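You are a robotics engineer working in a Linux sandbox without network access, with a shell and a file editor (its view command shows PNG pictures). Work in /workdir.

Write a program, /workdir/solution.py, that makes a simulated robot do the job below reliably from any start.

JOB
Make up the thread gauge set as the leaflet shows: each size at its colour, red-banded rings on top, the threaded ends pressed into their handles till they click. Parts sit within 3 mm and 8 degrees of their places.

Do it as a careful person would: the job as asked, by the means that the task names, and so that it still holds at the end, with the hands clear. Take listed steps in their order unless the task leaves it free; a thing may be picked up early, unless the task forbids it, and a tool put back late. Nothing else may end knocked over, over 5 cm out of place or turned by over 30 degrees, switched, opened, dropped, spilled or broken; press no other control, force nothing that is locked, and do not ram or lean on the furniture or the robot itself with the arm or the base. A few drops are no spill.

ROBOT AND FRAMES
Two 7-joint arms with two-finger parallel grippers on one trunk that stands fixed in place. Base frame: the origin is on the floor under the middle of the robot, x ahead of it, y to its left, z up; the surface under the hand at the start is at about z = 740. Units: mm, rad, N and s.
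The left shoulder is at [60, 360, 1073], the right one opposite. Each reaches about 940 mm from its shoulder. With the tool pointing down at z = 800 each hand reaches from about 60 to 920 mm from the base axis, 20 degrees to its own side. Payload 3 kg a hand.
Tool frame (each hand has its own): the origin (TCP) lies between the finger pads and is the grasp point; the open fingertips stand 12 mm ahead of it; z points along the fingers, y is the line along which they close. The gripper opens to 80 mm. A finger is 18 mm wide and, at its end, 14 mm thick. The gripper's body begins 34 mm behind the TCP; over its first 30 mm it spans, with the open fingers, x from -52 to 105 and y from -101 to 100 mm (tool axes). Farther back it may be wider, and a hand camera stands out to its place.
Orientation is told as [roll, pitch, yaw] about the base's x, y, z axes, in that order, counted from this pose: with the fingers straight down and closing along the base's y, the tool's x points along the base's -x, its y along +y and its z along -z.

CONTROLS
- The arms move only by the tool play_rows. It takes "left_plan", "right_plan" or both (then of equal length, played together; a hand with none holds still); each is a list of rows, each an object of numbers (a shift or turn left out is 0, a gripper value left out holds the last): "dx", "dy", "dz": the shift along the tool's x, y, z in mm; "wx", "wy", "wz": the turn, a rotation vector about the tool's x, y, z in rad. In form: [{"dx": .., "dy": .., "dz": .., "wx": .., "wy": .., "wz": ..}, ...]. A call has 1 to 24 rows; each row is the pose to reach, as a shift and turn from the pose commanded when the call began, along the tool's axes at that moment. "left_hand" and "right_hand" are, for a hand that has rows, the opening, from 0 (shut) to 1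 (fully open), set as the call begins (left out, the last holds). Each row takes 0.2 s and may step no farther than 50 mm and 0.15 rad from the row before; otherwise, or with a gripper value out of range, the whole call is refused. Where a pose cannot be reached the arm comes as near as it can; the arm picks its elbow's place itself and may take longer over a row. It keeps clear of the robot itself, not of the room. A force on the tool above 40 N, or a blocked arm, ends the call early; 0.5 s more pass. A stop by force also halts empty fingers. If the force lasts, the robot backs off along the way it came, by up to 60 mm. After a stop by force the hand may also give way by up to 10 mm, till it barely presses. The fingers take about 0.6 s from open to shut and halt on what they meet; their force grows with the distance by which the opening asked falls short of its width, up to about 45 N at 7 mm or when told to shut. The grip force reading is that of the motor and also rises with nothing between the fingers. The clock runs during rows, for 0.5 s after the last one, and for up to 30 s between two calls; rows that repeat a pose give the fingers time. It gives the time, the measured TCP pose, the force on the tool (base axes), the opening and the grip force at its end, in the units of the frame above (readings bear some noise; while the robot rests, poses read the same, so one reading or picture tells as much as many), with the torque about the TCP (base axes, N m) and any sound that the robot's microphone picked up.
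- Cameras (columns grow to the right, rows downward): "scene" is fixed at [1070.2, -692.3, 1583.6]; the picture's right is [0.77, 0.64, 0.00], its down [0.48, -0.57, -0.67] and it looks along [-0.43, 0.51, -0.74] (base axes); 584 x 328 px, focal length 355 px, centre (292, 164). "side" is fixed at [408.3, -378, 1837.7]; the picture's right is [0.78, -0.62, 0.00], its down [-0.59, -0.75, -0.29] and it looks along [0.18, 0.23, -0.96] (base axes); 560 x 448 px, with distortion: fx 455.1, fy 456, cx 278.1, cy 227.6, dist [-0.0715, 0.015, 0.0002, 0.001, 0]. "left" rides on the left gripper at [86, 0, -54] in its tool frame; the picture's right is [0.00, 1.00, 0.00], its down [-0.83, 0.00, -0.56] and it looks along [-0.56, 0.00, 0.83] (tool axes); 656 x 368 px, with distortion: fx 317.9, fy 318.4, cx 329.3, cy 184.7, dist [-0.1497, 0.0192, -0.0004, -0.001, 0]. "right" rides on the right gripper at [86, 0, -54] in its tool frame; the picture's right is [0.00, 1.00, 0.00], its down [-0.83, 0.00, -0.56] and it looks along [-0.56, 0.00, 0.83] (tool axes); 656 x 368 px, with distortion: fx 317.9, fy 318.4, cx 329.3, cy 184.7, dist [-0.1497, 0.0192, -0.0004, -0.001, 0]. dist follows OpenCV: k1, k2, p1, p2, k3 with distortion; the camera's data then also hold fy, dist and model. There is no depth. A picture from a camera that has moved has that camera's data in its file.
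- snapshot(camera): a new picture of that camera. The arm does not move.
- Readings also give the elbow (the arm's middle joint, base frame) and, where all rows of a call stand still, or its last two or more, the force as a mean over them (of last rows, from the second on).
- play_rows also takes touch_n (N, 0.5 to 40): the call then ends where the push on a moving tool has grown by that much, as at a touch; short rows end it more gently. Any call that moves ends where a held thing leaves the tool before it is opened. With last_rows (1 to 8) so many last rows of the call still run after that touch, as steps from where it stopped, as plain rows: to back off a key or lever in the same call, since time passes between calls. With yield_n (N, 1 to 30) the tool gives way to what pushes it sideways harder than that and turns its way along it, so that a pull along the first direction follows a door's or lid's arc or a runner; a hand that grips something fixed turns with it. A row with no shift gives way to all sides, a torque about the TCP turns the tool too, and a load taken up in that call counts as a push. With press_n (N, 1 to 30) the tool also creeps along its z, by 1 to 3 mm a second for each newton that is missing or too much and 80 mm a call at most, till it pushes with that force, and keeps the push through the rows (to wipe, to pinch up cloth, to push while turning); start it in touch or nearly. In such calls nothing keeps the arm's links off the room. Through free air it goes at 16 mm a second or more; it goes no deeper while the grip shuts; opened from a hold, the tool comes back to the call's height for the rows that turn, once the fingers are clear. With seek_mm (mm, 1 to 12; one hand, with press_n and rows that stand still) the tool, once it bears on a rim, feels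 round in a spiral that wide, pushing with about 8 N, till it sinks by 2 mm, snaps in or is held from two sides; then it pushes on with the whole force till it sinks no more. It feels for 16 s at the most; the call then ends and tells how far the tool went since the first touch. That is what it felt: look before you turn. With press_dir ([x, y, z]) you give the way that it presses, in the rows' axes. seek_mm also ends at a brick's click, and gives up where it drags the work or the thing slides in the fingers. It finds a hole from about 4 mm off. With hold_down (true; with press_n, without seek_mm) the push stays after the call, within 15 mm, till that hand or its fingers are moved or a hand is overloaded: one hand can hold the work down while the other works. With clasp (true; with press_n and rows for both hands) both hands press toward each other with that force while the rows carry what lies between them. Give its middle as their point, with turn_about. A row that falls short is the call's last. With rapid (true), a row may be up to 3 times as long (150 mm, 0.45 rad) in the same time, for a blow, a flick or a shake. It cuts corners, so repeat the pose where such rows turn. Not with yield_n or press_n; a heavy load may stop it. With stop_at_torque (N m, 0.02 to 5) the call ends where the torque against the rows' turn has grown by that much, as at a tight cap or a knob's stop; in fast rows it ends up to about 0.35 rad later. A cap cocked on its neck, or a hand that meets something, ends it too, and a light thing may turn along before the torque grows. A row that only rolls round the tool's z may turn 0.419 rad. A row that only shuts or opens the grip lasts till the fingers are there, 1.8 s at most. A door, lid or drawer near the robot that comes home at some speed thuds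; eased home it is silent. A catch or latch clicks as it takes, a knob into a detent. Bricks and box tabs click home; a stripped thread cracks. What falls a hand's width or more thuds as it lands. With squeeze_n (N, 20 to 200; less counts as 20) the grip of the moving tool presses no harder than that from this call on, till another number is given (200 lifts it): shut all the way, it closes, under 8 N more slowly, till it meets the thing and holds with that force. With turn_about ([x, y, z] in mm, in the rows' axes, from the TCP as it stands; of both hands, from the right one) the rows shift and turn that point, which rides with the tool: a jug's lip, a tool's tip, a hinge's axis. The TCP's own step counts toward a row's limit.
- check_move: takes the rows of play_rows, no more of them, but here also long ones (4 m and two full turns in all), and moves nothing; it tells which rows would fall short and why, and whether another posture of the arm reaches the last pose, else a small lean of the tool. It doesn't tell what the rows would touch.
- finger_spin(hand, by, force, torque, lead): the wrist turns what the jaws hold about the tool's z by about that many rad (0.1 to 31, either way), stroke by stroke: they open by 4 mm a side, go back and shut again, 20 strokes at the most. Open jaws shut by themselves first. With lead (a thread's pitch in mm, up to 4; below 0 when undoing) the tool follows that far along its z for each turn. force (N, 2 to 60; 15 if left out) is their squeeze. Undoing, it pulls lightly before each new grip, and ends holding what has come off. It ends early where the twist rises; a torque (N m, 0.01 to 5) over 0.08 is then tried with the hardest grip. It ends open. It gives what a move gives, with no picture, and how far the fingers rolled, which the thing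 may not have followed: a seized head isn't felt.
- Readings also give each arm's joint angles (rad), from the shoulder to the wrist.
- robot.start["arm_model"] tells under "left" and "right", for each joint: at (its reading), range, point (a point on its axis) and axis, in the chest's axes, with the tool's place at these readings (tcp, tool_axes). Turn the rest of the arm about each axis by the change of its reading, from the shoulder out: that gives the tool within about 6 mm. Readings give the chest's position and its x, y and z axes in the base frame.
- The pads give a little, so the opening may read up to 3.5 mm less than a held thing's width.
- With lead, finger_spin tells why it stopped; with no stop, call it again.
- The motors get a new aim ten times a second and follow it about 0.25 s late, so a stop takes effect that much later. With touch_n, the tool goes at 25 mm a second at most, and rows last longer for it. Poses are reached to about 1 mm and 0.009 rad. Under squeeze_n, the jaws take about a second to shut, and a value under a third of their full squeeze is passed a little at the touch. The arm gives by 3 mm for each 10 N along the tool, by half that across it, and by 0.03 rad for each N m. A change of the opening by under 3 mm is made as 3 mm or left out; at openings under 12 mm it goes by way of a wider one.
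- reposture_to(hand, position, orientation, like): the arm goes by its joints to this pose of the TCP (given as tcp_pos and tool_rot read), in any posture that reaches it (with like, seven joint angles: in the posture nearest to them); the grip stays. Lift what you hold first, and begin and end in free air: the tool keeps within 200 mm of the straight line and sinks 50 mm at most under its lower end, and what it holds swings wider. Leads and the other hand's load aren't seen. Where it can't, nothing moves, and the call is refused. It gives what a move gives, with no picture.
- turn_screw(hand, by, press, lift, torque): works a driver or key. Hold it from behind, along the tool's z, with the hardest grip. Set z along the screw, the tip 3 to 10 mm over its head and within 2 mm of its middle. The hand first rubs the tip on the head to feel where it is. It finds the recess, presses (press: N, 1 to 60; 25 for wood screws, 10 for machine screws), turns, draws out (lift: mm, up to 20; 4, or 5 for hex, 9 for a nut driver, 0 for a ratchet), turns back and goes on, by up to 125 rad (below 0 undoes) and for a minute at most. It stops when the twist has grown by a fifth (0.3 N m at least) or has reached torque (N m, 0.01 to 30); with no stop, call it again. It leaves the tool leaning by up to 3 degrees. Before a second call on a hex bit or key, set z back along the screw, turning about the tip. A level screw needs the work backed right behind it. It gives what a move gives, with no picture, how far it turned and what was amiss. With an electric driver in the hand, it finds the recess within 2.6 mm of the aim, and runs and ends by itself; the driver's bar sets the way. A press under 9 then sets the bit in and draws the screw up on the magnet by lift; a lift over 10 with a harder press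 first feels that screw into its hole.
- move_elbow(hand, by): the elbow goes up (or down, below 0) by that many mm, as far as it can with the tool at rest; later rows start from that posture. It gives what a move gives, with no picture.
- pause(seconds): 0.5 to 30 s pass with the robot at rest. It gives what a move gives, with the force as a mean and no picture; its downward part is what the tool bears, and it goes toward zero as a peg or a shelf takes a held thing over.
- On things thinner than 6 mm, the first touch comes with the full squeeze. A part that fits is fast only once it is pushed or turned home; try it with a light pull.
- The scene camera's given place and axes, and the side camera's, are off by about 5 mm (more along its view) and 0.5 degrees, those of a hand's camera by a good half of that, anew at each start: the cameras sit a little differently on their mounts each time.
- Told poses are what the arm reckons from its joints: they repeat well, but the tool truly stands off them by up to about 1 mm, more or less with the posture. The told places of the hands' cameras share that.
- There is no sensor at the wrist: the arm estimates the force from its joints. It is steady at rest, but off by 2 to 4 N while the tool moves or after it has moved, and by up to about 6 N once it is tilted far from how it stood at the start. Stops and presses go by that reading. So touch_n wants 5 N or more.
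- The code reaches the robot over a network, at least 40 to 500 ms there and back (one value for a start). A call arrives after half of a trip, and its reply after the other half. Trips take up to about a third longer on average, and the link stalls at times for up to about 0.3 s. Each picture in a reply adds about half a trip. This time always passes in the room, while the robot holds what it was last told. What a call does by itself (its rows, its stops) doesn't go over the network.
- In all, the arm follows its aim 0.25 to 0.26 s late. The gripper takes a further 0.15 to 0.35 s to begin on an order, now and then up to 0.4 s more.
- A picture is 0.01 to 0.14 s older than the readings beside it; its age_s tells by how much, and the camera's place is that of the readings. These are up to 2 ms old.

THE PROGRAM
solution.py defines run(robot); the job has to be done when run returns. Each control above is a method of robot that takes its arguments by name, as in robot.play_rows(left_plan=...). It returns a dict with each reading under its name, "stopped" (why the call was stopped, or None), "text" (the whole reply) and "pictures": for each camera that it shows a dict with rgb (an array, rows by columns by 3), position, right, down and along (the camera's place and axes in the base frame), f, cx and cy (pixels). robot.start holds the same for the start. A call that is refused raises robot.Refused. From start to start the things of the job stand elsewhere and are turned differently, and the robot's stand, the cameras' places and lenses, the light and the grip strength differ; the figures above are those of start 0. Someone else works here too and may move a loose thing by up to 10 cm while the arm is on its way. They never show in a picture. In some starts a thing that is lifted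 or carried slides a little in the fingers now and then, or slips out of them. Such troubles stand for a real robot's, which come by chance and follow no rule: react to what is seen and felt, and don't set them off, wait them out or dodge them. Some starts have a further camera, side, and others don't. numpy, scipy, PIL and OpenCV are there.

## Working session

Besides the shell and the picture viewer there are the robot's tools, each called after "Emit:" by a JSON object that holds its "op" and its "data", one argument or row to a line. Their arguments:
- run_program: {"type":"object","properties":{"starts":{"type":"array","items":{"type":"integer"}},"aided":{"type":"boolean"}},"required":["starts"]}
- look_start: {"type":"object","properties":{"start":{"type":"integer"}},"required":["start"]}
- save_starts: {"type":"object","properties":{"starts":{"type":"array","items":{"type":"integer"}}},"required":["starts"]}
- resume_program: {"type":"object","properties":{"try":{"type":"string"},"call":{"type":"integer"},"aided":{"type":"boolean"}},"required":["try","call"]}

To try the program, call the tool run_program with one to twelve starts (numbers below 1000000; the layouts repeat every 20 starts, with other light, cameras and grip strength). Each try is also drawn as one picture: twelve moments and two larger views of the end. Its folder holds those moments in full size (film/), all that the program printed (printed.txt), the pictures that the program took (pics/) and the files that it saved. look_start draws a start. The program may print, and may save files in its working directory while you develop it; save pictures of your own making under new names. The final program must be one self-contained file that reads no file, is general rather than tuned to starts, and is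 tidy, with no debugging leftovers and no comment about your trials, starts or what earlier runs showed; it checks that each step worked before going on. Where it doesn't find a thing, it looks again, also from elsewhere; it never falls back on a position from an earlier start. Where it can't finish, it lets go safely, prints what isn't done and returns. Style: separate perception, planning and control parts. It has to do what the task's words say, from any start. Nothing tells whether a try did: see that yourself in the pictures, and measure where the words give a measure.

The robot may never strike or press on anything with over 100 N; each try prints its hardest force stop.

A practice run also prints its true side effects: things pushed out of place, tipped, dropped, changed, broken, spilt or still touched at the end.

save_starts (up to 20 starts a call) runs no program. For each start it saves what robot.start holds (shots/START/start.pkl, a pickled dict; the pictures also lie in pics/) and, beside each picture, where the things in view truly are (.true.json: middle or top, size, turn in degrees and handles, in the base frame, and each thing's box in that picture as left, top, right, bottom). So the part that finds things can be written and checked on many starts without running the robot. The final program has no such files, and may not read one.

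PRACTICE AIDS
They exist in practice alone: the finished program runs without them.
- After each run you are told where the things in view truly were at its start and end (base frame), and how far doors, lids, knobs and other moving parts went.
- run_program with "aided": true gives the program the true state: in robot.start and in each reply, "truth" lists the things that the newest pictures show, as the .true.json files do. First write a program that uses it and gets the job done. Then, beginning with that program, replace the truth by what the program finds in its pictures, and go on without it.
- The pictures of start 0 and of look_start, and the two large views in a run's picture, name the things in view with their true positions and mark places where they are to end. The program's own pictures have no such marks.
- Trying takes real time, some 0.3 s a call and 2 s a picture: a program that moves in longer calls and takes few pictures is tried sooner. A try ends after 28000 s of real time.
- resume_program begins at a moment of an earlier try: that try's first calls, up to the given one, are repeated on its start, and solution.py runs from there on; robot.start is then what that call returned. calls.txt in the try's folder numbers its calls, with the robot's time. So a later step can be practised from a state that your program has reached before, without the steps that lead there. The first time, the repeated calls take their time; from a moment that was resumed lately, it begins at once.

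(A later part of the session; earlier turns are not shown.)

Emit:
{"op": "run_program", "data": {
  "starts": [12,13,14,15,16,17,18,19],
  "aided": true
}}

```text
start 12: the program ran to its end; ended at 76 s after 53 calls; force stops 0; side effects: none; picture: runs/009_start12/film.png
truly, at the start (base frame, mm): twelve millimetre go ring middle [444.0, 292.0, 759.0], turned -8.0 degrees; twelve millimetre no-go ring middle [512.0, 331.0, 757.0], turned -91.0 degrees; yellow plug gauge handle middle [605.0, 340.0, 791.0], turned -90.0 degrees; sixteen millimetre go ring middle [518.0, 265.0, 760.0], turned -90.0 degrees; sixteen millimetre no-go ring middle [432.0, 353.0, 758.0], turned -90.0 degrees; green plug gauge handle middle [613.0, 227.0, 789.0], turned 111.0 degrees; twenty millimetre go ring middle [404.0, -135.0, 761.0], turned -21.0 degrees; twenty millimetre no-go ring middle [518.0, -223.0, 758.0], turned -90.0 degrees; blue plug gauge handle middle [686.0, -282.0, 752.0], turned -146.0 degrees; twenty-four millimetre go ring middle [518.0, -135.0, 762.0], turned -90.0 degrees; twenty-four millimetre no-go ring middle [373.0, -232.0, 757.0], turned -66.0 degrees; purple plug gauge handle middle [678.0, -92.0, 754.0], turned 1.0 degrees; twelve millimetre go end middle [517.0, 422.0, 758.0], turned -174.0 degrees; sixteen millimetre go end middle [482.0, 394.0, 760.0], turned -71.0 degrees; twenty millimetre go end middle [555.0, -300.0, 775.0], turned -90.0 degrees; twenty-four millimetre go end middle [432.0, -333.0, 764.0], turned -110.0 degrees
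truly, at the end (base frame, mm): twelve millimetre go ring middle [444.0, 292.0, 759.0], turned -8.0 degrees; twelve millimetre no-go ring middle [512.0, 331.0, 757.0], turned -91.0 degrees; yellow plug gauge handle middle [605.0, 340.0, 791.0], turned -90.0 degrees; sixteen millimetre go ring middle [518.0, 265.0, 760.0], turned -90.0 degrees; sixteen millimetre no-go ring middle [432.0, 353.0, 758.0], turned -90.0 degrees; green plug gauge handle middle [613.0, 227.0, 789.0], turned 111.0 degrees; twenty millimetre go ring middle [404.0, -135.0, 761.0], turned -21.0 degrees; twenty millimetre no-go ring middle [518.0, -223.0, 758.0], turned -90.0 degrees; blue plug gauge handle middle [686.0, -282.0, 752.0], turned -146.0 degrees; twenty-four millimetre go ring middle [518.0, -135.0, 762.0], turned -90.0 degrees; twenty-four millimetre no-go ring middle [373.0, -232.0, 757.0], turned -66.0 degrees; purple plug gauge handle middle [678.0, -92.0, 754.0], turned 1.0 degrees; twelve millimetre go end middle [517.0, 422.0, 758.0], turned -174.0 degrees; sixteen millimetre go end middle [482.0, 394.0, 760.0], turned -71.0 degrees; twenty millimetre go end middle [555.0, -300.0, 775.0], turned -90.0 degrees; twenty-four millimetre go end middle [432.0, -333.0, 764.0], turned -110.0 degrees
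no view [ 686. -282.  752.]

start 13: the program ran to its end; ended at 69 s after 55 calls; force stops 0; side effects: none; picture: runs/009_start13/film.png
truly, at the start (base frame, mm): twelve millimetre go ring middle [461.0, 83.0, 753.0], turned 174.0 degrees; twelve millimetre no-go ring middle [645.0, 205.0, 757.0], turned 157.0 degrees; yellow plug gauge handle middle [705.0, 190.0, 791.0], turned -90.0 degrees; sixteen millimetre go ring middle [601.0, 129.0, 760.0], turned 106.0 degrees; sixteen millimetre no-go ring middle [449.0, 162.0, 746.0], turned 67.0 degrees; green plug gauge handle middle [705.0, 120.0, 791.0], turned -90.0 degrees; twenty millimetre go ring middle [494.0, -213.0, 761.0], turned -154.0 degrees; twenty millimetre no-go ring middle [631.0, -371.0, 758.0], turned -168.0 degrees; blue plug gauge handle middle [705.0, -360.0, 791.0], turned -90.0 degrees; twenty-four millimetre go ring middle [618.0, -285.0, 762.0], turned -90.0 degrees; twenty-four millimetre no-go ring middle [441.0, -318.0, 747.0], turned -12.0 degrees; purple plug gauge handle middle [725.0, -243.0, 789.0], turned 169.0 degrees; twelve millimetre go end middle [675.0, 311.0, 758.0], turned -123.0 degrees; sixteen millimetre go end middle [535.0, 283.0, 760.0], turned -11.0 degrees; twenty millimetre go end middle [625.0, -456.0, 762.0], turned -14.0 degrees; twenty-four millimetre go end middle [571.0, -422.0, 764.0], turned -90.0 degrees
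truly, at the end (base frame, mm): twelve millimetre go ring middle [461.0, 83.0, 753.0], turned 174.0 degrees; twelve millimetre no-go ring middle [645.0, 205.0, 757.0], turned 157.0 degrees; yellow plug gauge handle middle [705.0, 190.0, 791.0], turned -90.0 degrees; sixteen millimetre go ring middle [601.0, 129.0, 760.0], turned 106.0 degrees; sixteen millimetre no-go ring middle [449.0, 162.0, 746.0], turned 67.0 degrees; green plug gauge handle middle [705.0, 120.0, 791.0], turned -90.0 degrees; twenty millimetre go ring middle [494.0, -213.0, 761.0], turned -154.0 degrees; twenty millimetre no-go ring middle [631.0, -371.0, 758.0], turned -168.0 degrees; blue plug gauge handle middle [705.0, -360.0, 791.0], turned -90.0 degrees; twenty-four millimetre go ring middle [618.0, -285.0, 762.0], turned -90.0 degrees; twenty-four millimetre no-go ring middle [441.0, -318.0, 747.0], turned -12.0 degrees; purple plug gauge handle middle [725.0, -243.0, 789.0], turned 169.0 degrees; twelve millimetre go end middle [675.0, 311.0, 758.0], turned -123.0 degrees; sixteen millimetre go end middle [535.0, 283.0, 760.0], turned -11.0 degrees; twenty millimetre go end middle [625.0, -456.0, 762.0], turned -14.0 degrees; twenty-four millimetre go end middle [571.0, -422.0, 764.0], turned -90.0 degrees

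start 14: the program ran to its end; ended at 79 s after 55 calls; force stops 0; side effects: none; picture: runs/009_start14/film.png
truly, at the start (base frame, mm): twelve millimetre go ring middle [348.0, 115.0, 747.0], turned 10.0 degrees; twelve millimetre no-go ring middle [551.0, 188.0, 757.0], turned 128.0 degrees; yellow plug gauge handle middle [605.0, 190.0, 791.0], turned -90.0 degrees; sixteen millimetre go ring middle [506.0, 111.0, 760.0], turned 49.0 degrees; sixteen millimetre no-go ring middle [432.0, 203.0, 758.0], turned -90.0 degrees; green plug gauge handle middle [635.0, 65.0, 789.0], turned -94.0 degrees; twenty millimetre go ring middle [367.0, -315.0, 757.0], turned -118.0 degrees; twenty millimetre no-go ring middle [492.0, -389.0, 758.0], turned 4.0 degrees; blue plug gauge handle middle [654.0, -337.0, 777.0], turned -15.0 degrees; twenty-four millimetre go ring middle [518.0, -285.0, 762.0], turned -90.0 degrees; twenty-four millimetre no-go ring middle [406.0, -434.0, 759.0], turned 71.0 degrees; purple plug gauge handle middle [605.0, -290.0, 791.0], turned -90.0 degrees; twelve millimetre go end middle [593.0, 284.0, 758.0], turned -180.0 degrees; sixteen millimetre go end middle [480.0, 223.0, 760.0], turned -161.0 degrees; twenty millimetre go end middle [520.0, -450.0, 762.0], turned 169.0 degrees; twenty-four millimetre go end middle [470.0, -450.0, 776.0], turned -90.0 degrees
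truly, at the end (base frame, mm): twelve millimetre go ring middle [348.0, 115.0, 747.0], turned 10.0 degrees; twelve millimetre no-go ring middle [551.0, 188.0, 757.0], turned 128.0 degrees; yellow plug gauge handle middle [605.0, 190.0, 791.0], turned -90.0 degrees; sixteen millimetre go ring middle [506.0, 111.0, 760.0], turned 49.0 degrees; sixteen millimetre no-go ring middle [432.0, 203.0, 758.0], turned -90.0 degrees; green plug gauge handle middle [635.0, 65.0, 789.0], turned -94.0 degrees; twenty millimetre go ring middle [367.0, -315.0, 757.0], turned -118.0 degrees; twenty millimetre no-go ring middle [492.0, -389.0, 758.0], turned 4.0 degrees; blue plug gauge handle middle [654.0, -337.0, 777.0], turned -15.0 degrees; twenty-four millimetre go ring middle [518.0, -285.0, 762.0], turned -90.0 degrees; twenty-four millimetre no-go ring middle [406.0, -434.0, 759.0], turned 71.0 degrees; purple plug gauge handle middle [605.0, -290.0, 791.0], turned -90.0 degrees; twelve millimetre go end middle [593.0, 284.0, 758.0], turned -180.0 degrees; sixteen millimetre go end middle [480.0, 223.0, 760.0], turned -161.0 degrees; twenty millimetre go end middle [520.0, -450.0, 762.0], turned 169.0 degrees; twenty-four millimetre go end middle [470.0, -450.0, 776.0], turned -90.0 degrees

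start 15: the program ran to its end; ended at 63 s after 55 calls; force stops 0; side effects: none; picture: runs/009_start15/film.png
truly, at the start (base frame, mm): twelve millimetre go ring middle [417.0, 113.0, 754.0], turned 145.0 degrees; twelve millimetre no-go ring middle [587.0, 232.0, 757.0], turned -63.0 degrees; yellow plug gauge handle middle [655.0, 240.0, 791.0], turned -90.0 degrees; sixteen millimetre go ring middle [547.0, 158.0, 760.0], turned -141.0 degrees; sixteen millimetre no-go ring middle [380.0, 236.0, 746.0], turned 32.0 degrees; green plug gauge handle middle [624.0, 179.0, 789.0], turned 178.0 degrees; twenty millimetre go ring middle [395.0, -182.0, 749.0], turned 75.0 degrees; twenty millimetre no-go ring middle [568.0, -323.0, 758.0], turned -90.0 degrees; blue plug gauge handle middle [634.0, -349.0, 789.0], turned 105.0 degrees; twenty-four millimetre go ring middle [568.0, -235.0, 762.0], turned -90.0 degrees; twenty-four millimetre no-go ring middle [450.0, -322.0, 759.0], turned -22.0 degrees; purple plug gauge handle middle [655.0, -240.0, 791.0], turned -90.0 degrees; twelve millimetre go end middle [555.0, 359.0, 758.0], turned 160.0 degrees; sixteen millimetre go end middle [472.0, 341.0, 760.0], turned -141.0 degrees; twenty millimetre go end middle [565.0, -419.0, 762.0], turned 33.0 degrees; twenty-four millimetre go end middle [520.0, -400.0, 776.0], turned -90.0 degrees
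truly, at the end (base frame, mm): twelve millimetre go ring middle [417.0, 113.0, 754.0], turned 145.0 degrees; twelve millimetre no-go ring middle [587.0, 232.0, 757.0], turned -63.0 degrees; yellow plug gauge handle middle [655.0, 240.0, 791.0], turned -90.0 degrees; sixteen millimetre go ring middle [547.0, 158.0, 760.0], turned -141.0 degrees; sixteen millimetre no-go ring middle [380.0, 236.0, 746.0], turned 32.0 degrees; green plug gauge handle middle [624.0, 179.0, 789.0], turned 178.0 degrees; twenty millimetre go ring middle [395.0, -182.0, 749.0], turned 75.0 degrees; twenty millimetre no-go ring middle [568.0, -323.0, 758.0], turned -90.0 degrees; blue plug gauge handle middle [634.0, -349.0, 789.0], turned 105.0 degrees; twenty-four millimetre go ring middle [568.0, -235.0, 762.0], turned -90.0 degrees; twenty-four millimetre no-go ring middle [450.0, -322.0, 759.0], turned -22.0 degrees; purple plug gauge handle middle [655.0, -240.0, 791.0], turned -90.0 degrees; twelve millimetre go end middle [555.0, 359.0, 758.0], turned 160.0 degrees; sixteen millimetre go end middle [472.0, 341.0, 760.0], turned -141.0 degrees; twenty millimetre go end middle [565.0, -419.0, 762.0], turned 33.0 degrees; twenty-four millimetre go end middle [520.0, -400.0, 776.0], turned -90.0 degrees

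start 16: the program ran to its end; ended at 73 s after 57 calls; force stops 0; side effects: none; picture: runs/009_start16/film.png
truly, at the start (base frame, mm): twelve millimetre go ring middle [554.0, 62.0, 759.0], turned 46.0 degrees; twelve millimetre no-go ring middle [659.0, 137.0, 757.0], turned -68.0 degrees; yellow plug gauge handle middle [705.0, 140.0, 791.0], turned -90.0 degrees; sixteen millimetre go ring middle [618.0, 65.0, 760.0], turned -90.0 degrees; sixteen millimetre no-go ring middle [476.0, 132.0, 757.0], turned 3.0 degrees; green plug gauge handle middle [777.0, -6.0, 760.0], turned -100.0 degrees; twenty millimetre go ring middle [453.0, -343.0, 755.0], turned -122.0 degrees; twenty millimetre no-go ring middle [618.0, -423.0, 758.0], turned -90.0 degrees; blue plug gauge handle middle [696.0, -454.0, 789.0], turned -143.0 degrees; twenty-four millimetre go ring middle [618.0, -335.0, 762.0], turned -90.0 degrees; twenty-four millimetre no-go ring middle [532.0, -423.0, 759.0], turned -90.0 degrees; purple plug gauge handle middle [705.0, -340.0, 791.0], turned -90.0 degrees; twelve millimetre go end middle [674.0, 254.0, 758.0], turned 178.0 degrees; sixteen millimetre go end middle [546.0, 222.0, 760.0], turned -15.0 degrees; twenty millimetre go end middle [609.0, -489.0, 762.0], turned -92.0 degrees; twenty-four millimetre go end middle [527.0, -642.0, 752.0], turned -78.0 degrees
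truly, at the end (base frame, mm): twelve millimetre go ring middle [554.0, 62.0, 759.0], turned 46.0 degrees; twelve millimetre no-go ring middle [659.0, 137.0, 757.0], turned -68.0 degrees; yellow plug gauge handle middle [705.0, 140.0, 791.0], turned -90.0 degrees; sixteen millimetre go ring middle [618.0, 65.0, 760.0], turned -90.0 degrees; sixteen millimetre no-go ring middle [476.0, 132.0, 757.0], turned 3.0 degrees; green plug gauge handle middle [777.0, -6.0, 760.0], turned -100.0 degrees; twenty millimetre go ring middle [453.0, -343.0, 755.0], turned -122.0 degrees; twenty millimetre no-go ring middle [618.0, -423.0, 758.0], turned -90.0 degrees; blue plug gauge handle middle [696.0, -454.0, 789.0], turned -143.0 degrees; twenty-four millimetre go ring middle [618.0, -335.0, 762.0], turned -90.0 degrees; twenty-four millimetre no-go ring middle [532.0, -423.0, 759.0], turned -90.0 degrees; purple plug gauge handle middle [705.0, -340.0, 791.0], turned -90.0 degrees; twelve millimetre go end middle [674.0, 254.0, 758.0], turned 178.0 degrees; sixteen millimetre go end middle [546.0, 222.0, 760.0], turned -15.0 degrees; twenty millimetre go end middle [609.0, -489.0, 762.0], turned -92.0 degrees; twenty-four millimetre go end middle [527.0, -642.0, 752.0], turned -78.0 degrees

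start 17: the program ran to its end; ended at 59 s after 53 calls; force stops 0; side effects: none; picture: runs/009_start17/film.png
truly, at the start (base frame, mm): twelve millimetre go ring middle [386.0, 11.0, 759.0], turned 52.0 degrees; twelve millimetre no-go ring middle [518.0, 153.0, 757.0], turned -90.0 degrees; yellow plug gauge handle middle [605.0, 140.0, 791.0], turned -90.0 degrees; sixteen millimetre go ring middle [518.0, 65.0, 760.0], turned -90.0 degrees; sixteen millimetre no-go ring middle [333.0, 153.0, 746.0], turned -69.0 degrees; green plug gauge handle middle [635.0, 73.0, 789.0], turned 95.0 degrees; twenty millimetre go ring middle [428.0, -389.0, 761.0], turned 74.0 degrees; twenty millimetre no-go ring middle [518.0, -423.0, 758.0], turned -90.0 degrees; blue plug gauge handle middle [570.0, -444.0, 789.0], turned 175.0 degrees; twenty-four millimetre go ring middle [518.0, -335.0, 762.0], turned -90.0 degrees; twenty-four millimetre no-go ring middle [341.0, -408.0, 747.0], turned 4.0 degrees; purple plug gauge handle middle [605.0, -340.0, 791.0], turned -90.0 degrees; twelve millimetre go end middle [499.0, 258.0, 758.0], turned -18.0 degrees; sixteen millimetre go end middle [392.0, 235.0, 760.0], turned -94.0 degrees; twenty millimetre go end middle [467.0, -607.0, 750.0], turned -100.0 degrees; twenty-four millimetre go end middle [403.0, -535.0, 764.0], turned 6.0 degrees
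truly, at the end (base frame, mm): twelve millimetre go ring middle [386.0, 11.0, 759.0], turned 52.0 degrees; twelve millimetre no-go ring middle [518.0, 153.0, 757.0], turned -90.0 degrees; yellow plug gauge handle middle [605.0, 140.0, 791.0], turned -90.0 degrees; sixteen millimetre go ring middle [518.0, 65.0, 760.0], turned -90.0 degrees; sixteen millimetre no-go ring middle [333.0, 153.0, 746.0], turned -69.0 degrees; green plug gauge handle middle [635.0, 73.0, 789.0], turned 95.0 degrees; twenty millimetre go ring middle [428.0, -389.0, 761.0], turned 74.0 degrees; twenty millimetre no-go ring middle [518.0, -423.0, 758.0], turned -90.0 degrees; blue plug gauge handle middle [570.0, -444.0, 789.0], turned 175.0 degrees; twenty-four millimetre go ring middle [518.0, -335.0, 762.0], turned -90.0 degrees; twenty-four millimetre no-go ring middle [341.0, -408.0, 747.0], turned 4.0 degrees; purple plug gauge handle middle [605.0, -340.0, 791.0], turned -90.0 degrees; twelve millimetre go end middle [499.0, 258.0, 758.0], turned -18.0 degrees; sixteen millimetre go end middle [392.0, 235.0, 760.0], turned -94.0 degrees; twenty millimetre go end middle [467.0, -607.0, 750.0], turned -100.0 degrees; twenty-four millimetre go end middle [403.0, -535.0, 764.0], turned 6.0 degrees

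start 18: the program ran to its end; ended at 63 s after 53 calls; force stops 0; side effects: none; picture: runs/009_start18/film.png
truly, at the start (base frame, mm): twelve millimetre go ring middle [432.0, 63.0, 759.0], turned -9.0 degrees; twelve millimetre no-go ring middle [543.0, 156.0, 757.0], turned -7.0 degrees; yellow plug gauge handle middle [655.0, 140.0, 791.0], turned -90.0 degrees; sixteen millimetre go ring middle [561.0, 88.0, 760.0], turned 131.0 degrees; sixteen millimetre no-go ring middle [385.0, 146.0, 746.0], turned 100.0 degrees; green plug gauge handle middle [620.0, 66.0, 789.0], turned -161.0 degrees; twenty millimetre go ring middle [447.0, -354.0, 761.0], turned -133.0 degrees; twenty millimetre no-go ring middle [591.0, -453.0, 758.0], turned -32.0 degrees; blue plug gauge handle middle [757.0, -420.0, 752.0], turned 124.0 degrees; twenty-four millimetre go ring middle [568.0, -335.0, 762.0], turned -90.0 degrees; twenty-four millimetre no-go ring middle [410.0, -462.0, 754.0], turned 72.0 degrees; purple plug gauge handle middle [729.0, -330.0, 754.0], turned 94.0 degrees; twelve millimetre go end middle [563.0, 239.0, 758.0], turned -65.0 degrees; sixteen millimetre go end middle [484.0, 242.0, 760.0], turned -92.0 degrees; twenty millimetre go end middle [568.0, -526.0, 762.0], turned -95.0 degrees; twenty-four millimetre go end middle [520.0, -500.0, 776.0], turned -90.0 degrees
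truly, at the end (base frame, mm): twelve millimetre go ring middle [432.0, 63.0, 759.0], turned -9.0 degrees; twelve millimetre no-go ring middle [543.0, 156.0, 757.0], turned -7.0 degrees; yellow plug gauge handle middle [655.0, 140.0, 791.0], turned -90.0 degrees; sixteen millimetre go ring middle [561.0, 88.0, 760.0], turned 131.0 degrees; sixteen millimetre no-go ring middle [385.0, 146.0, 746.0], turned 100.0 degrees; green plug gauge handle middle [620.0, 66.0, 789.0], turned -161.0 degrees; twenty millimetre go ring middle [447.0, -354.0, 761.0], turned -133.0 degrees; twenty millimetre no-go ring middle [591.0, -453.0, 758.0], turned -32.0 degrees; blue plug gauge handle middle [757.0, -420.0, 752.0], turned 124.0 degrees; twenty-four millimetre go ring middle [568.0, -335.0, 762.0], turned -90.0 degrees; twenty-four millimetre no-go ring middle [410.0, -462.0, 754.0], turned 72.0 degrees; purple plug gauge handle middle [729.0, -330.0, 754.0], turned 94.0 degrees; twelve millimetre go end middle [563.0, 239.0, 758.0], turned -65.0 degrees; sixteen millimetre go end middle [484.0, 242.0, 760.0], turned -92.0 degrees; twenty millimetre go end middle [568.0, -526.0, 762.0], turned -95.0 degrees; twenty-four millimetre go end middle [520.0, -500.0, 776.0], turned -90.0 degrees
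no view [ 757. -420.  752.]

start 19: the program ran to its end; ended at 67 s after 53 calls; force stops 0; side effects: none; picture: runs/009_start19/film.png
truly, at the start (base frame, mm): twelve millimetre go ring middle [409.0, 140.0, 747.0], turned -120.0 degrees; twelve millimetre no-go ring middle [608.0, 239.0, 757.0], turned -93.0 degrees; yellow plug gauge handle middle [655.0, 240.0, 791.0], turned -90.0 degrees; sixteen millimetre go ring middle [568.0, 165.0, 760.0], turned -90.0 degrees; sixteen millimetre no-go ring middle [456.0, 238.0, 758.0], turned 125.0 degrees; green plug gauge handle middle [728.0, 99.0, 750.0], turned 85.0 degrees; twenty millimetre go ring middle [410.0, -148.0, 756.0], turned -158.0 degrees; twenty millimetre no-go ring middle [568.0, -323.0, 758.0], turned -90.0 degrees; blue plug gauge handle middle [655.0, -310.0, 791.0], turned -90.0 degrees; twenty-four millimetre go ring middle [568.0, -235.0, 762.0], turned -90.0 degrees; twenty-four millimetre no-go ring middle [392.0, -297.0, 747.0], turned 34.0 degrees; purple plug gauge handle middle [655.0, -240.0, 791.0], turned -90.0 degrees; twelve millimetre go end middle [605.0, 330.0, 773.0], turned -90.0 degrees; sixteen millimetre go end middle [537.0, 381.0, 748.0], turned 65.0 degrees; twenty millimetre go end middle [605.0, -400.0, 775.0], turned -90.0 degrees; twenty-four millimetre go end middle [451.0, -343.0, 764.0], turned -167.0 degrees
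truly, at the end (base frame, mm): twelve millimetre go ring middle [409.0, 140.0, 747.0], turned -120.0 degrees; twelve millimetre no-go ring middle [608.0, 239.0, 757.0], turned -93.0 degrees; yellow plug gauge handle middle [655.0, 240.0, 791.0], turned -90.0 degrees; sixteen millimetre go ring middle [568.0, 165.0, 760.0], turned -90.0 degrees; sixteen millimetre no-go ring middle [456.0, 238.0, 758.0], turned 125.0 degrees; green plug gauge handle middle [728.0, 99.0, 750.0], turned 85.0 degrees; twenty millimetre go ring middle [410.0, -148.0, 756.0], turned -158.0 degrees; twenty millimetre no-go ring middle [568.0, -323.0, 758.0], turned -90.0 degrees; blue plug gauge handle middle [655.0, -310.0, 791.0], turned -90.0 degrees; twenty-four millimetre go ring middle [568.0, -235.0, 762.0], turned -90.0 degrees; twenty-four millimetre no-go ring middle [392.0, -297.0, 747.0], turned 34.0 degrees; purple plug gauge handle middle [655.0, -240.0, 791.0], turned -90.0 degrees; twelve millimetre go end middle [605.0, 330.0, 773.0], turned -90.0 degrees; sixteen millimetre go end middle [537.0, 381.0, 748.0], turned 65.0 degrees; twenty millimetre go end middle [605.0, -400.0, 775.0], turned -90.0 degrees; twenty-four millimetre go end middle [451.0, -343.0, 764.0], turned -167.0 degrees
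no view [728.  99. 750.]
```

```bash
cd /workdir; mkdir -p data; for d in runs/008_start* runs/009_start*; do n=${d##*start}; cp $d/log.pkl data/s$n.pkl; done; ls data | wc -l
```

```text
20
```

```bash
cd /workdir; ls -la . src dev data | head -100; cat build.sh
```

```text
.:
total 72
drwxr-xr-x 10 agent agent  4096 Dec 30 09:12 .
drwxr-xr-x 22 root  root   4096 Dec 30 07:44 ..
-rwxr-xr-x  1 agent agent   319 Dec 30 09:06 build.sh
drwxr-xr-x  2 agent agent  4096 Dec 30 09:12 data
drwxr-xr-x  3 agent agent  4096 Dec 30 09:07 dev
-rw-r--r--  1 agent agent   513 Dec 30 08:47 mont.py
drwxr-xr-x  2 agent agent  4096 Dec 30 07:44 pics
drwxr-xr-x 29 agent agent  4096 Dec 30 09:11 runs
drwxr-xr-x 22 agent agent  4096 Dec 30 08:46 shots
-rw-r--r--  1 agent agent 14055 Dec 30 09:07 solution.py
drwxr-xr-x  2 agent agent  4096 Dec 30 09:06 src
drwxr-xr-x  3 agent agent  4096 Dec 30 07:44 start0
-rw-r--r--  1 agent agent   594 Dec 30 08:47 tab.py
drwxr-xr-x  2 agent agent  4096 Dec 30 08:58 v

data:
total 433804
drwxr-xr-x  2 agent agent     4096 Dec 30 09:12 .
drwxr-xr-x 10 agent agent     4096 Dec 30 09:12 ..
-rw-r--r--  1 agent agent 22426612 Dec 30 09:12 s0.pkl
-rw-r--r--  1 agent agent 22426585 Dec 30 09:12 s1.pkl
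-rw-r--r--  1 agent agent 23154138 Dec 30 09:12 s10.pkl
-rw-r--r--  1 agent agent 21699086 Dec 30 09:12 s11.pkl
-rw-r--r--  1 agent agent 21699088 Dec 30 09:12 s12.pkl
-rw-r--r--  1 agent agent 22426613 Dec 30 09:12 s13.pkl
-rw-r--r--  1 agent agent 22426611 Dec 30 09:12 s14.pkl
-rw-r--r--  1 agent agent 22426614 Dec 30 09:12 s15.pkl
-rw-r--r--  1 agent agent 23154136 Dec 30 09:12 s16.pkl
-rw-r--r--  1 agent agent 21699084 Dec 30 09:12 s17.pkl
-rw-r--r--  1 agent agent 21699101 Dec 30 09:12 s18.pkl
-rw-r--r--  1 agent agent 21699088 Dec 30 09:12 s19.pkl
-rw-r--r--  1 agent agent 22426616 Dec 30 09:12 s2.pkl
-rw-r--r--  1 agent agent 22426620 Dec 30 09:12 s3.pkl
-rw-r--r--  1 agent agent 20971562 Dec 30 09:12 s4.pkl
-rw-r--r--  1 agent agent 21699087 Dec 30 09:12 s5.pkl
-rw-r--r--  1 agent agent 21699093 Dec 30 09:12 s6.pkl
-rw-r--r--  1 agent agent 23154143 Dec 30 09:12 s7.pkl
-rw-r--r--  1 agent agent 23154137 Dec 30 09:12 s8.pkl
-rw-r--r--  1 agent agent 21699087 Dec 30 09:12 s9.pkl

dev:
total 48
drwxr-xr-x  3 agent agent  4096 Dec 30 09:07 .
drwxr-xr-x 10 agent agent  4096 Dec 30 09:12 ..
drwxr-xr-x  2 agent agent  4096 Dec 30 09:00 __pycache__
-rw-r--r--  1 agent agent  2313 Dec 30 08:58 ba.py
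-rw-r--r--  1 agent agent  1936 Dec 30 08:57 cam.py
-rw-r--r--  1 agent agent  1633 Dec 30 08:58 edges.py
-rw-r--r--  1 agent agent   513 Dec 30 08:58 mont.py
-rw-r--r--  1 agent agent  2641 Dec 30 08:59 probe.py
-rw-r--r--  1 agent agent 11369 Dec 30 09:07 sol.py
-rw-r--r--  1 agent agent  2684 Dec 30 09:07 t_survey.py

src:
total 28
drwxr-xr-x  2 agent agent 4096 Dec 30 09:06 .
drwxr-xr-x 10 agent agent 4096 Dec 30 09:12 ..
-rw-r--r--  1 agent agent  591 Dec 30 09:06 00_head.py
-rw-r--r--  1 agent agent 2429 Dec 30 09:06 10_geometry.py
-rw-r--r--  1 agent agent 3549 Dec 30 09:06 40_chain.py
-rw-r--r--  1 agent agent 4794 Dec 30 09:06 60_arm.py
#!/bin/bash
cd /workdir; python3 - "$@" <<'P'
import glob,sys
s='\n\n'.join(open(f).read().strip('\n')+'\n' for f in sorted(glob.glob('src/*.py')))
open('dev/sol.py','w').write(s)
if len(sys.argv)>1:
    extra='' if sys.argv[1]=='final' else '\n\n'+open(sys.argv[1]).read()
    open('solution.py','w').write(s+extra)
P
```

```bash
cd /workdir; for f in src/*.py; do echo "#### $f"; cat $f; done
```

```text
#### src/00_head.py
"""Makes up the thread gauge set in the leaflet's order: go rings, no-go rings, handles, ends.

Perception fits models of the stand and the parts to the hand cameras' pictures.
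Planning picks views, grasps and placings that the arm reaches and that keep clear of the rest.
Control moves the arms, feels for contact, and checks each step before the next one.
Units are mm, rad and N, in the base frame unless a name says otherwise.
"""

import copy
from dataclasses import dataclass, field

import cv2
import numpy as np
from scipy import ndimage
from scipy.spatial.transform import Rotation
#### src/10_geometry.py
# ======================================================================================
# Geometry
# ======================================================================================

UP = np.array([0.0, 0.0, 1.0])
TOOL_DOWN = np.diag([-1.0, 1.0, -1.0])


def unit(v):
    v = np.asarray(v, float)
    return v / (np.linalg.norm(v, axis=-1, keepdims=True) + 1e-12)


def turn(rotvec):
    """Rotation matrices of rotation vectors."""
    rotvec = np.asarray(rotvec, float)
    return Rotation.from_rotvec(rotvec.reshape(-1, 3)).as_matrix().reshape(rotvec.shape + (3,))


def rotvec_of(rot):
    return Rotation.from_matrix(rot.reshape(-1, 3, 3)).as_rotvec().reshape(rot.shape[:-1])


def turn_z(angle):
    return turn(np.asarray(angle, float)[..., None] * UP)


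def heading(angle):
    """Level unit vectors at these azimuths."""
    angle = np.asarray(angle, float)
    return np.stack([np.cos(angle), np.sin(angle), np.zeros_like(angle)], -1)


def wrap(angle, period=2 * np.pi):
    return (angle + period / 2) % period - period / 2


def swing(a, b):
    """Rotation vectors of the shortest turns from the directions a to b."""
    axis = np.cross(a, b)
    angle = np.arctan2(np.linalg.norm(axis, axis=-1), np.sum(a * b, -1))
    return unit(axis) * angle[..., None]


def frame(z, x):
    """Rotation matrices with this z axis and an x axis as near to x as can be."""
    z, x = np.broadcast_arrays(unit(z), np.asarray(x, float))
    y = unit(np.cross(z, x))
    return np.stack([np.cross(y, z), y, z], -1)


def apply(rot, v):
    return np.einsum("...ij,...j->...i", rot, v)


def lean_and_yaw(rot):
    """Splits tool orientations into a yaw of the tool pointing down, followed by a lean."""
    lean = swing(-UP, rot[..., 2])
    flat = turn(-lean) @ rot @ TOOL_DOWN
    return lean, np.arctan2(flat[..., 1, 0], flat[..., 0, 0])


def oriented(lean, yaw):
    return turn(lean) @ turn_z(yaw) @ TOOL_DOWN


@dataclass
class Pose:
    pos: np.ndarray
    rot: np.ndarray

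    def world(self, points):
        return np.asarray(points, float) @ self.rot.T + self.pos

    def local(self, points):
        return (np.asarray(points, float) - self.pos) @ self.rot

    def shifted(self, shift):
        return Pose(self.pos + shift, self.rot)

    def __mul__(self, other):
        return Pose(self.world(other.pos), self.rot @ other.rot)

    def inverse(self):
        return Pose(-self.pos @ self.rot, self.rot.T)
#### src/40_chain.py
# ======================================================================================
# Planning: reach
# ======================================================================================

class Chain:
    """One arm's kinematics, for judging many tool poses at once."""

    REST = np.array([0.0, 0.1, 0.0, 2.1, 0.0, 0.95, 0.0])
    MARGIN = np.array([0.15, 0.15, 0.15, 0.1, 0.2, 0.15, 0.15])
    LEAST_BEND = 0.62

    def __init__(self, start, side):
        model = start["arm_model"][side]
        chest = Pose(np.array(start["chest position"]), np.array(start["chest axes"]).T)
        self.sign = 1.0 if side == "left" else -1.0
        self.at = np.array(model["at"])
        self.points = chest.world(model["point"])
        self.axes = unit(np.array(model["axis"]) @ chest.rot.T)
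        self.tcp = chest.world(model["tcp"])
        self.tool = chest.rot @ np.array(model["tool_axes"]).T
        self.shoulder = self.points[0]
        limits = np.array(model["range"])
        self.low, self.high = limits[:, 0] + self.MARGIN, limits[:, 1] - self.MARGIN
        self.low[3] = self.LEAST_BEND

    def forward(self, joints):
        """Tool positions and orientations, and each joint's point and axis."""
        rot = np.broadcast_to(np.eye(3), (len(joints), 3, 3))
        shift = np.zeros((len(joints), 3))
        points, axes = [], []
        for j, (point, axis) in enumerate(zip(self.points, self.axes)):
            points.append(rot @ point + shift)
            axes.append(rot @ axis)
            rot = rot @ turn((joints[:, j] - self.at[j])[:, None] * axis)
            shift = points[-1] - rot @ point
        return rot @ self.tcp + shift, rot @ self.tool, np.stack(points, 1), np.stack(axes, 1)

    def bearing(self, pos):
        away = pos - self.shoulder
        return np.arctan2(away[..., 1], away[..., 0])

    def unwound(self, pos, yaw):
        """The yaw, plus or minus whole turns, that lies within the last joint's range."""
        middle = self.bearing(pos) + self.sign * (self.low[6] + self.high[6]) / 2
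        return middle + wrap(yaw - middle)

    def solve(self, pos, rot):
        """Elbow-up postures for tool poses, and the strain of each (inf if out of reach)."""
        lean, yaw = lean_and_yaw(rot)
        yaw = self.unwound(pos, yaw)
        joints = np.tile(self.REST, (len(pos), 1))
        joints[:, 0] = -self.sign * self.bearing(pos)
        joints[:, 6] = self.sign * (yaw - self.bearing(pos))
        for share in np.minimum(np.arange(1, 19) / 7, 1):
            here, there, points, axes = self.forward(joints)
            miss = np.c_[(pos - here) / 300, rotvec_of(oriented(lean * share, yaw) @ there.transpose(0, 2, 1))]
            jacobian = np.concatenate([np.cross(axes, here[:, None] - points) / 300, axes], 2)
            inverse = jacobian @ np.linalg.inv(jacobian.transpose(0, 2, 1) @ jacobian + 5e-4 * np.eye(6))
            comfort = np.clip(joints, self.low + 0.2, self.high - 0.2) - joints
            comfort[:, 2] -= 0.1 * joints[:, 2]
            step = comfort + apply(inverse, miss - np.einsum("nj,nji->ni", comfort, jacobian))
            step /= np.maximum(np.abs(step).max(1, keepdims=True) / 0.4, 1)
            joints = np.clip(joints + step, self.low, self.high)
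        reached = np.linalg.norm(miss, axis=1) < 0.004
        room = np.minimum(joints - self.low, self.high - joints)
        strain = 4 * (np.maximum(0.35 - room, 0) ** 2).sum(1) + 0.3 * joints[:, 2] ** 2 + 0.08 * joints[:, 4] ** 2
        return joints, np.where(reached, strain, np.inf)
#### src/60_arm.py
# ======================================================================================
# Control: the arms
# ======================================================================================

class Arm:
    """One arm's readings, and the pose that it was last told to take."""

    def __init__(self, start, side):
        self.side = side
        self.chain = Chain(start, side)
        self.mount = Pose(np.zeros(3), np.eye(3))
        self.read(start)
        self.aim = self.pose

    def read(self, reply):
        rot = Rotation.from_euler("xyz", reply[self.side + "_tool_rot"]).as_matrix() @ TOOL_DOWN
        self.pose = Pose(np.array(reply[self.side + "_tcp_pos"], float), rot)
        self.joints = np.array(reply[self.side + "_joint angles"], float)
        self.force = np.array(reply[self.side + "_force"], float)
        self.gap = reply[self.side + "_finger_gap"]
        self.squeeze = reply[self.side + "_grip_force"]

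    def settle(self, aim):
        """Takes over the pose aimed at, or the measured one if the tool is elsewhere."""
        off = aim.inverse() * self.pose
        near = np.linalg.norm(off.pos) < 1.5 and np.linalg.norm(rotvec_of(off.rot)) < 0.012
        self.aim = aim if near else self.pose
        return np.linalg.norm(off.pos) < 5 and np.linalg.norm(rotvec_of(off.rot)) < 0.04

    def route(self, goals, step=45.0):
        """Poses, one to a row, through the goals; the wrist turns the way its last joint allows."""
        poses, last = [], self.aim
        lean, yaw = lean_and_yaw(last.rot)
        now = self.chain.bearing(last.pos) + self.chain.sign * self.joints[6]
        yaw = now + wrap(yaw - now)
        for goal in goals:
            to_lean, to_yaw = lean_and_yaw(goal.rot)
            near = yaw + wrap(to_yaw - yaw)
            to_yaw = near if abs(near - yaw) < 0.25 else self.chain.unwound(goal.pos, to_yaw)
            angle = np.hypot(np.linalg.norm(to_lean - lean), to_yaw - yaw)
            count = int(max(np.ceil(np.linalg.norm(goal.pos - last.pos) / step), np.ceil(angle / 0.135), 1))
            for t in np.arange(1, count + 1) / count:
                poses.append(Pose(last.pos + t * (goal.pos - last.pos),
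                                  oriented(lean + t * (to_lean - lean), yaw + t * (to_yaw - yaw))))
            last, lean, yaw = goal, to_lean, to_yaw
        return poses

    def rows(self, poses):
        back = self.aim.inverse()
        steps = [np.r_[step.pos, rotvec_of(step.rot)] for step in (back * pose for pose in poses)]
        return [dict(zip(("dx", "dy", "dz", "wx", "wy", "wz"), map(float, step))) for step in steps]


class Rig:
    """Plays routes on the robot and takes its pictures."""

    ROWS_PER_CALL = 21

    def __init__(self, robot):
        self.robot = robot
        self.arms = {side: Arm(robot.start, side) for side in ("left", "right")}
        self.heard = ""
        self.stopped = None

    def other(self, arm):
        return self.arms["right" if arm.side == "left" else "left"]

    def note(self, reply):
        for arm in self.arms.values():
            arm.read(reply)
        self.heard += " " + str(reply.get("heard", ""))
        self.stopped = reply["stopped"]

    def play(self, routes, gaps=None, **options):
        """Plays one route for each arm in routes. True if they all arrived, with no stop."""
        count = max(map(len, routes.values()))
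        routes = {arm: poses + poses[-1:] * (count - len(poses)) for arm, poses in routes.items()}
        options.update({arm.side + "_hand": float(np.clip(gap / 80, 0, 1)) for arm, gap in (gaps or {}).items()})
        for first in range(0, count, self.ROWS_PER_CALL):
            pieces = {arm: poses[first:first + self.ROWS_PER_CALL] for arm, poses in routes.items()}
            plans = {arm.side + "_plan": arm.rows(poses) for arm, poses in pieces.items()}
            self.note(self.robot.play_rows(**plans, **options))
            arrived = [arm.settle(poses[-1]) for arm, poses in pieces.items()]
            if self.stopped or not all(arrived):
                return False
        return True

    def move(self, arm, *goals, gap=None, step=45.0, **options):
        return self.play({arm: arm.route(goals, step)}, None if gap is None else {arm: gap}, **options)

    def reaches(self, arm, goals):
        """Whether the robot itself expects to get through these goals."""
        poses = arm.route(goals, step=1e3)
        picks = np.unique(np.linspace(0, len(poses) - 1, 24).round().astype(int))
        reply = self.robot.check_move(**{arm.side + "_plan": arm.rows([poses[i] for i in picks])})
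        return "fall short" not in reply["text"]

    def look(self, arm):
        return View(self.robot.snapshot(camera=arm.side)["pictures"][arm.side], arm.side, arm.pose, arm.gap, arm.mount)
```

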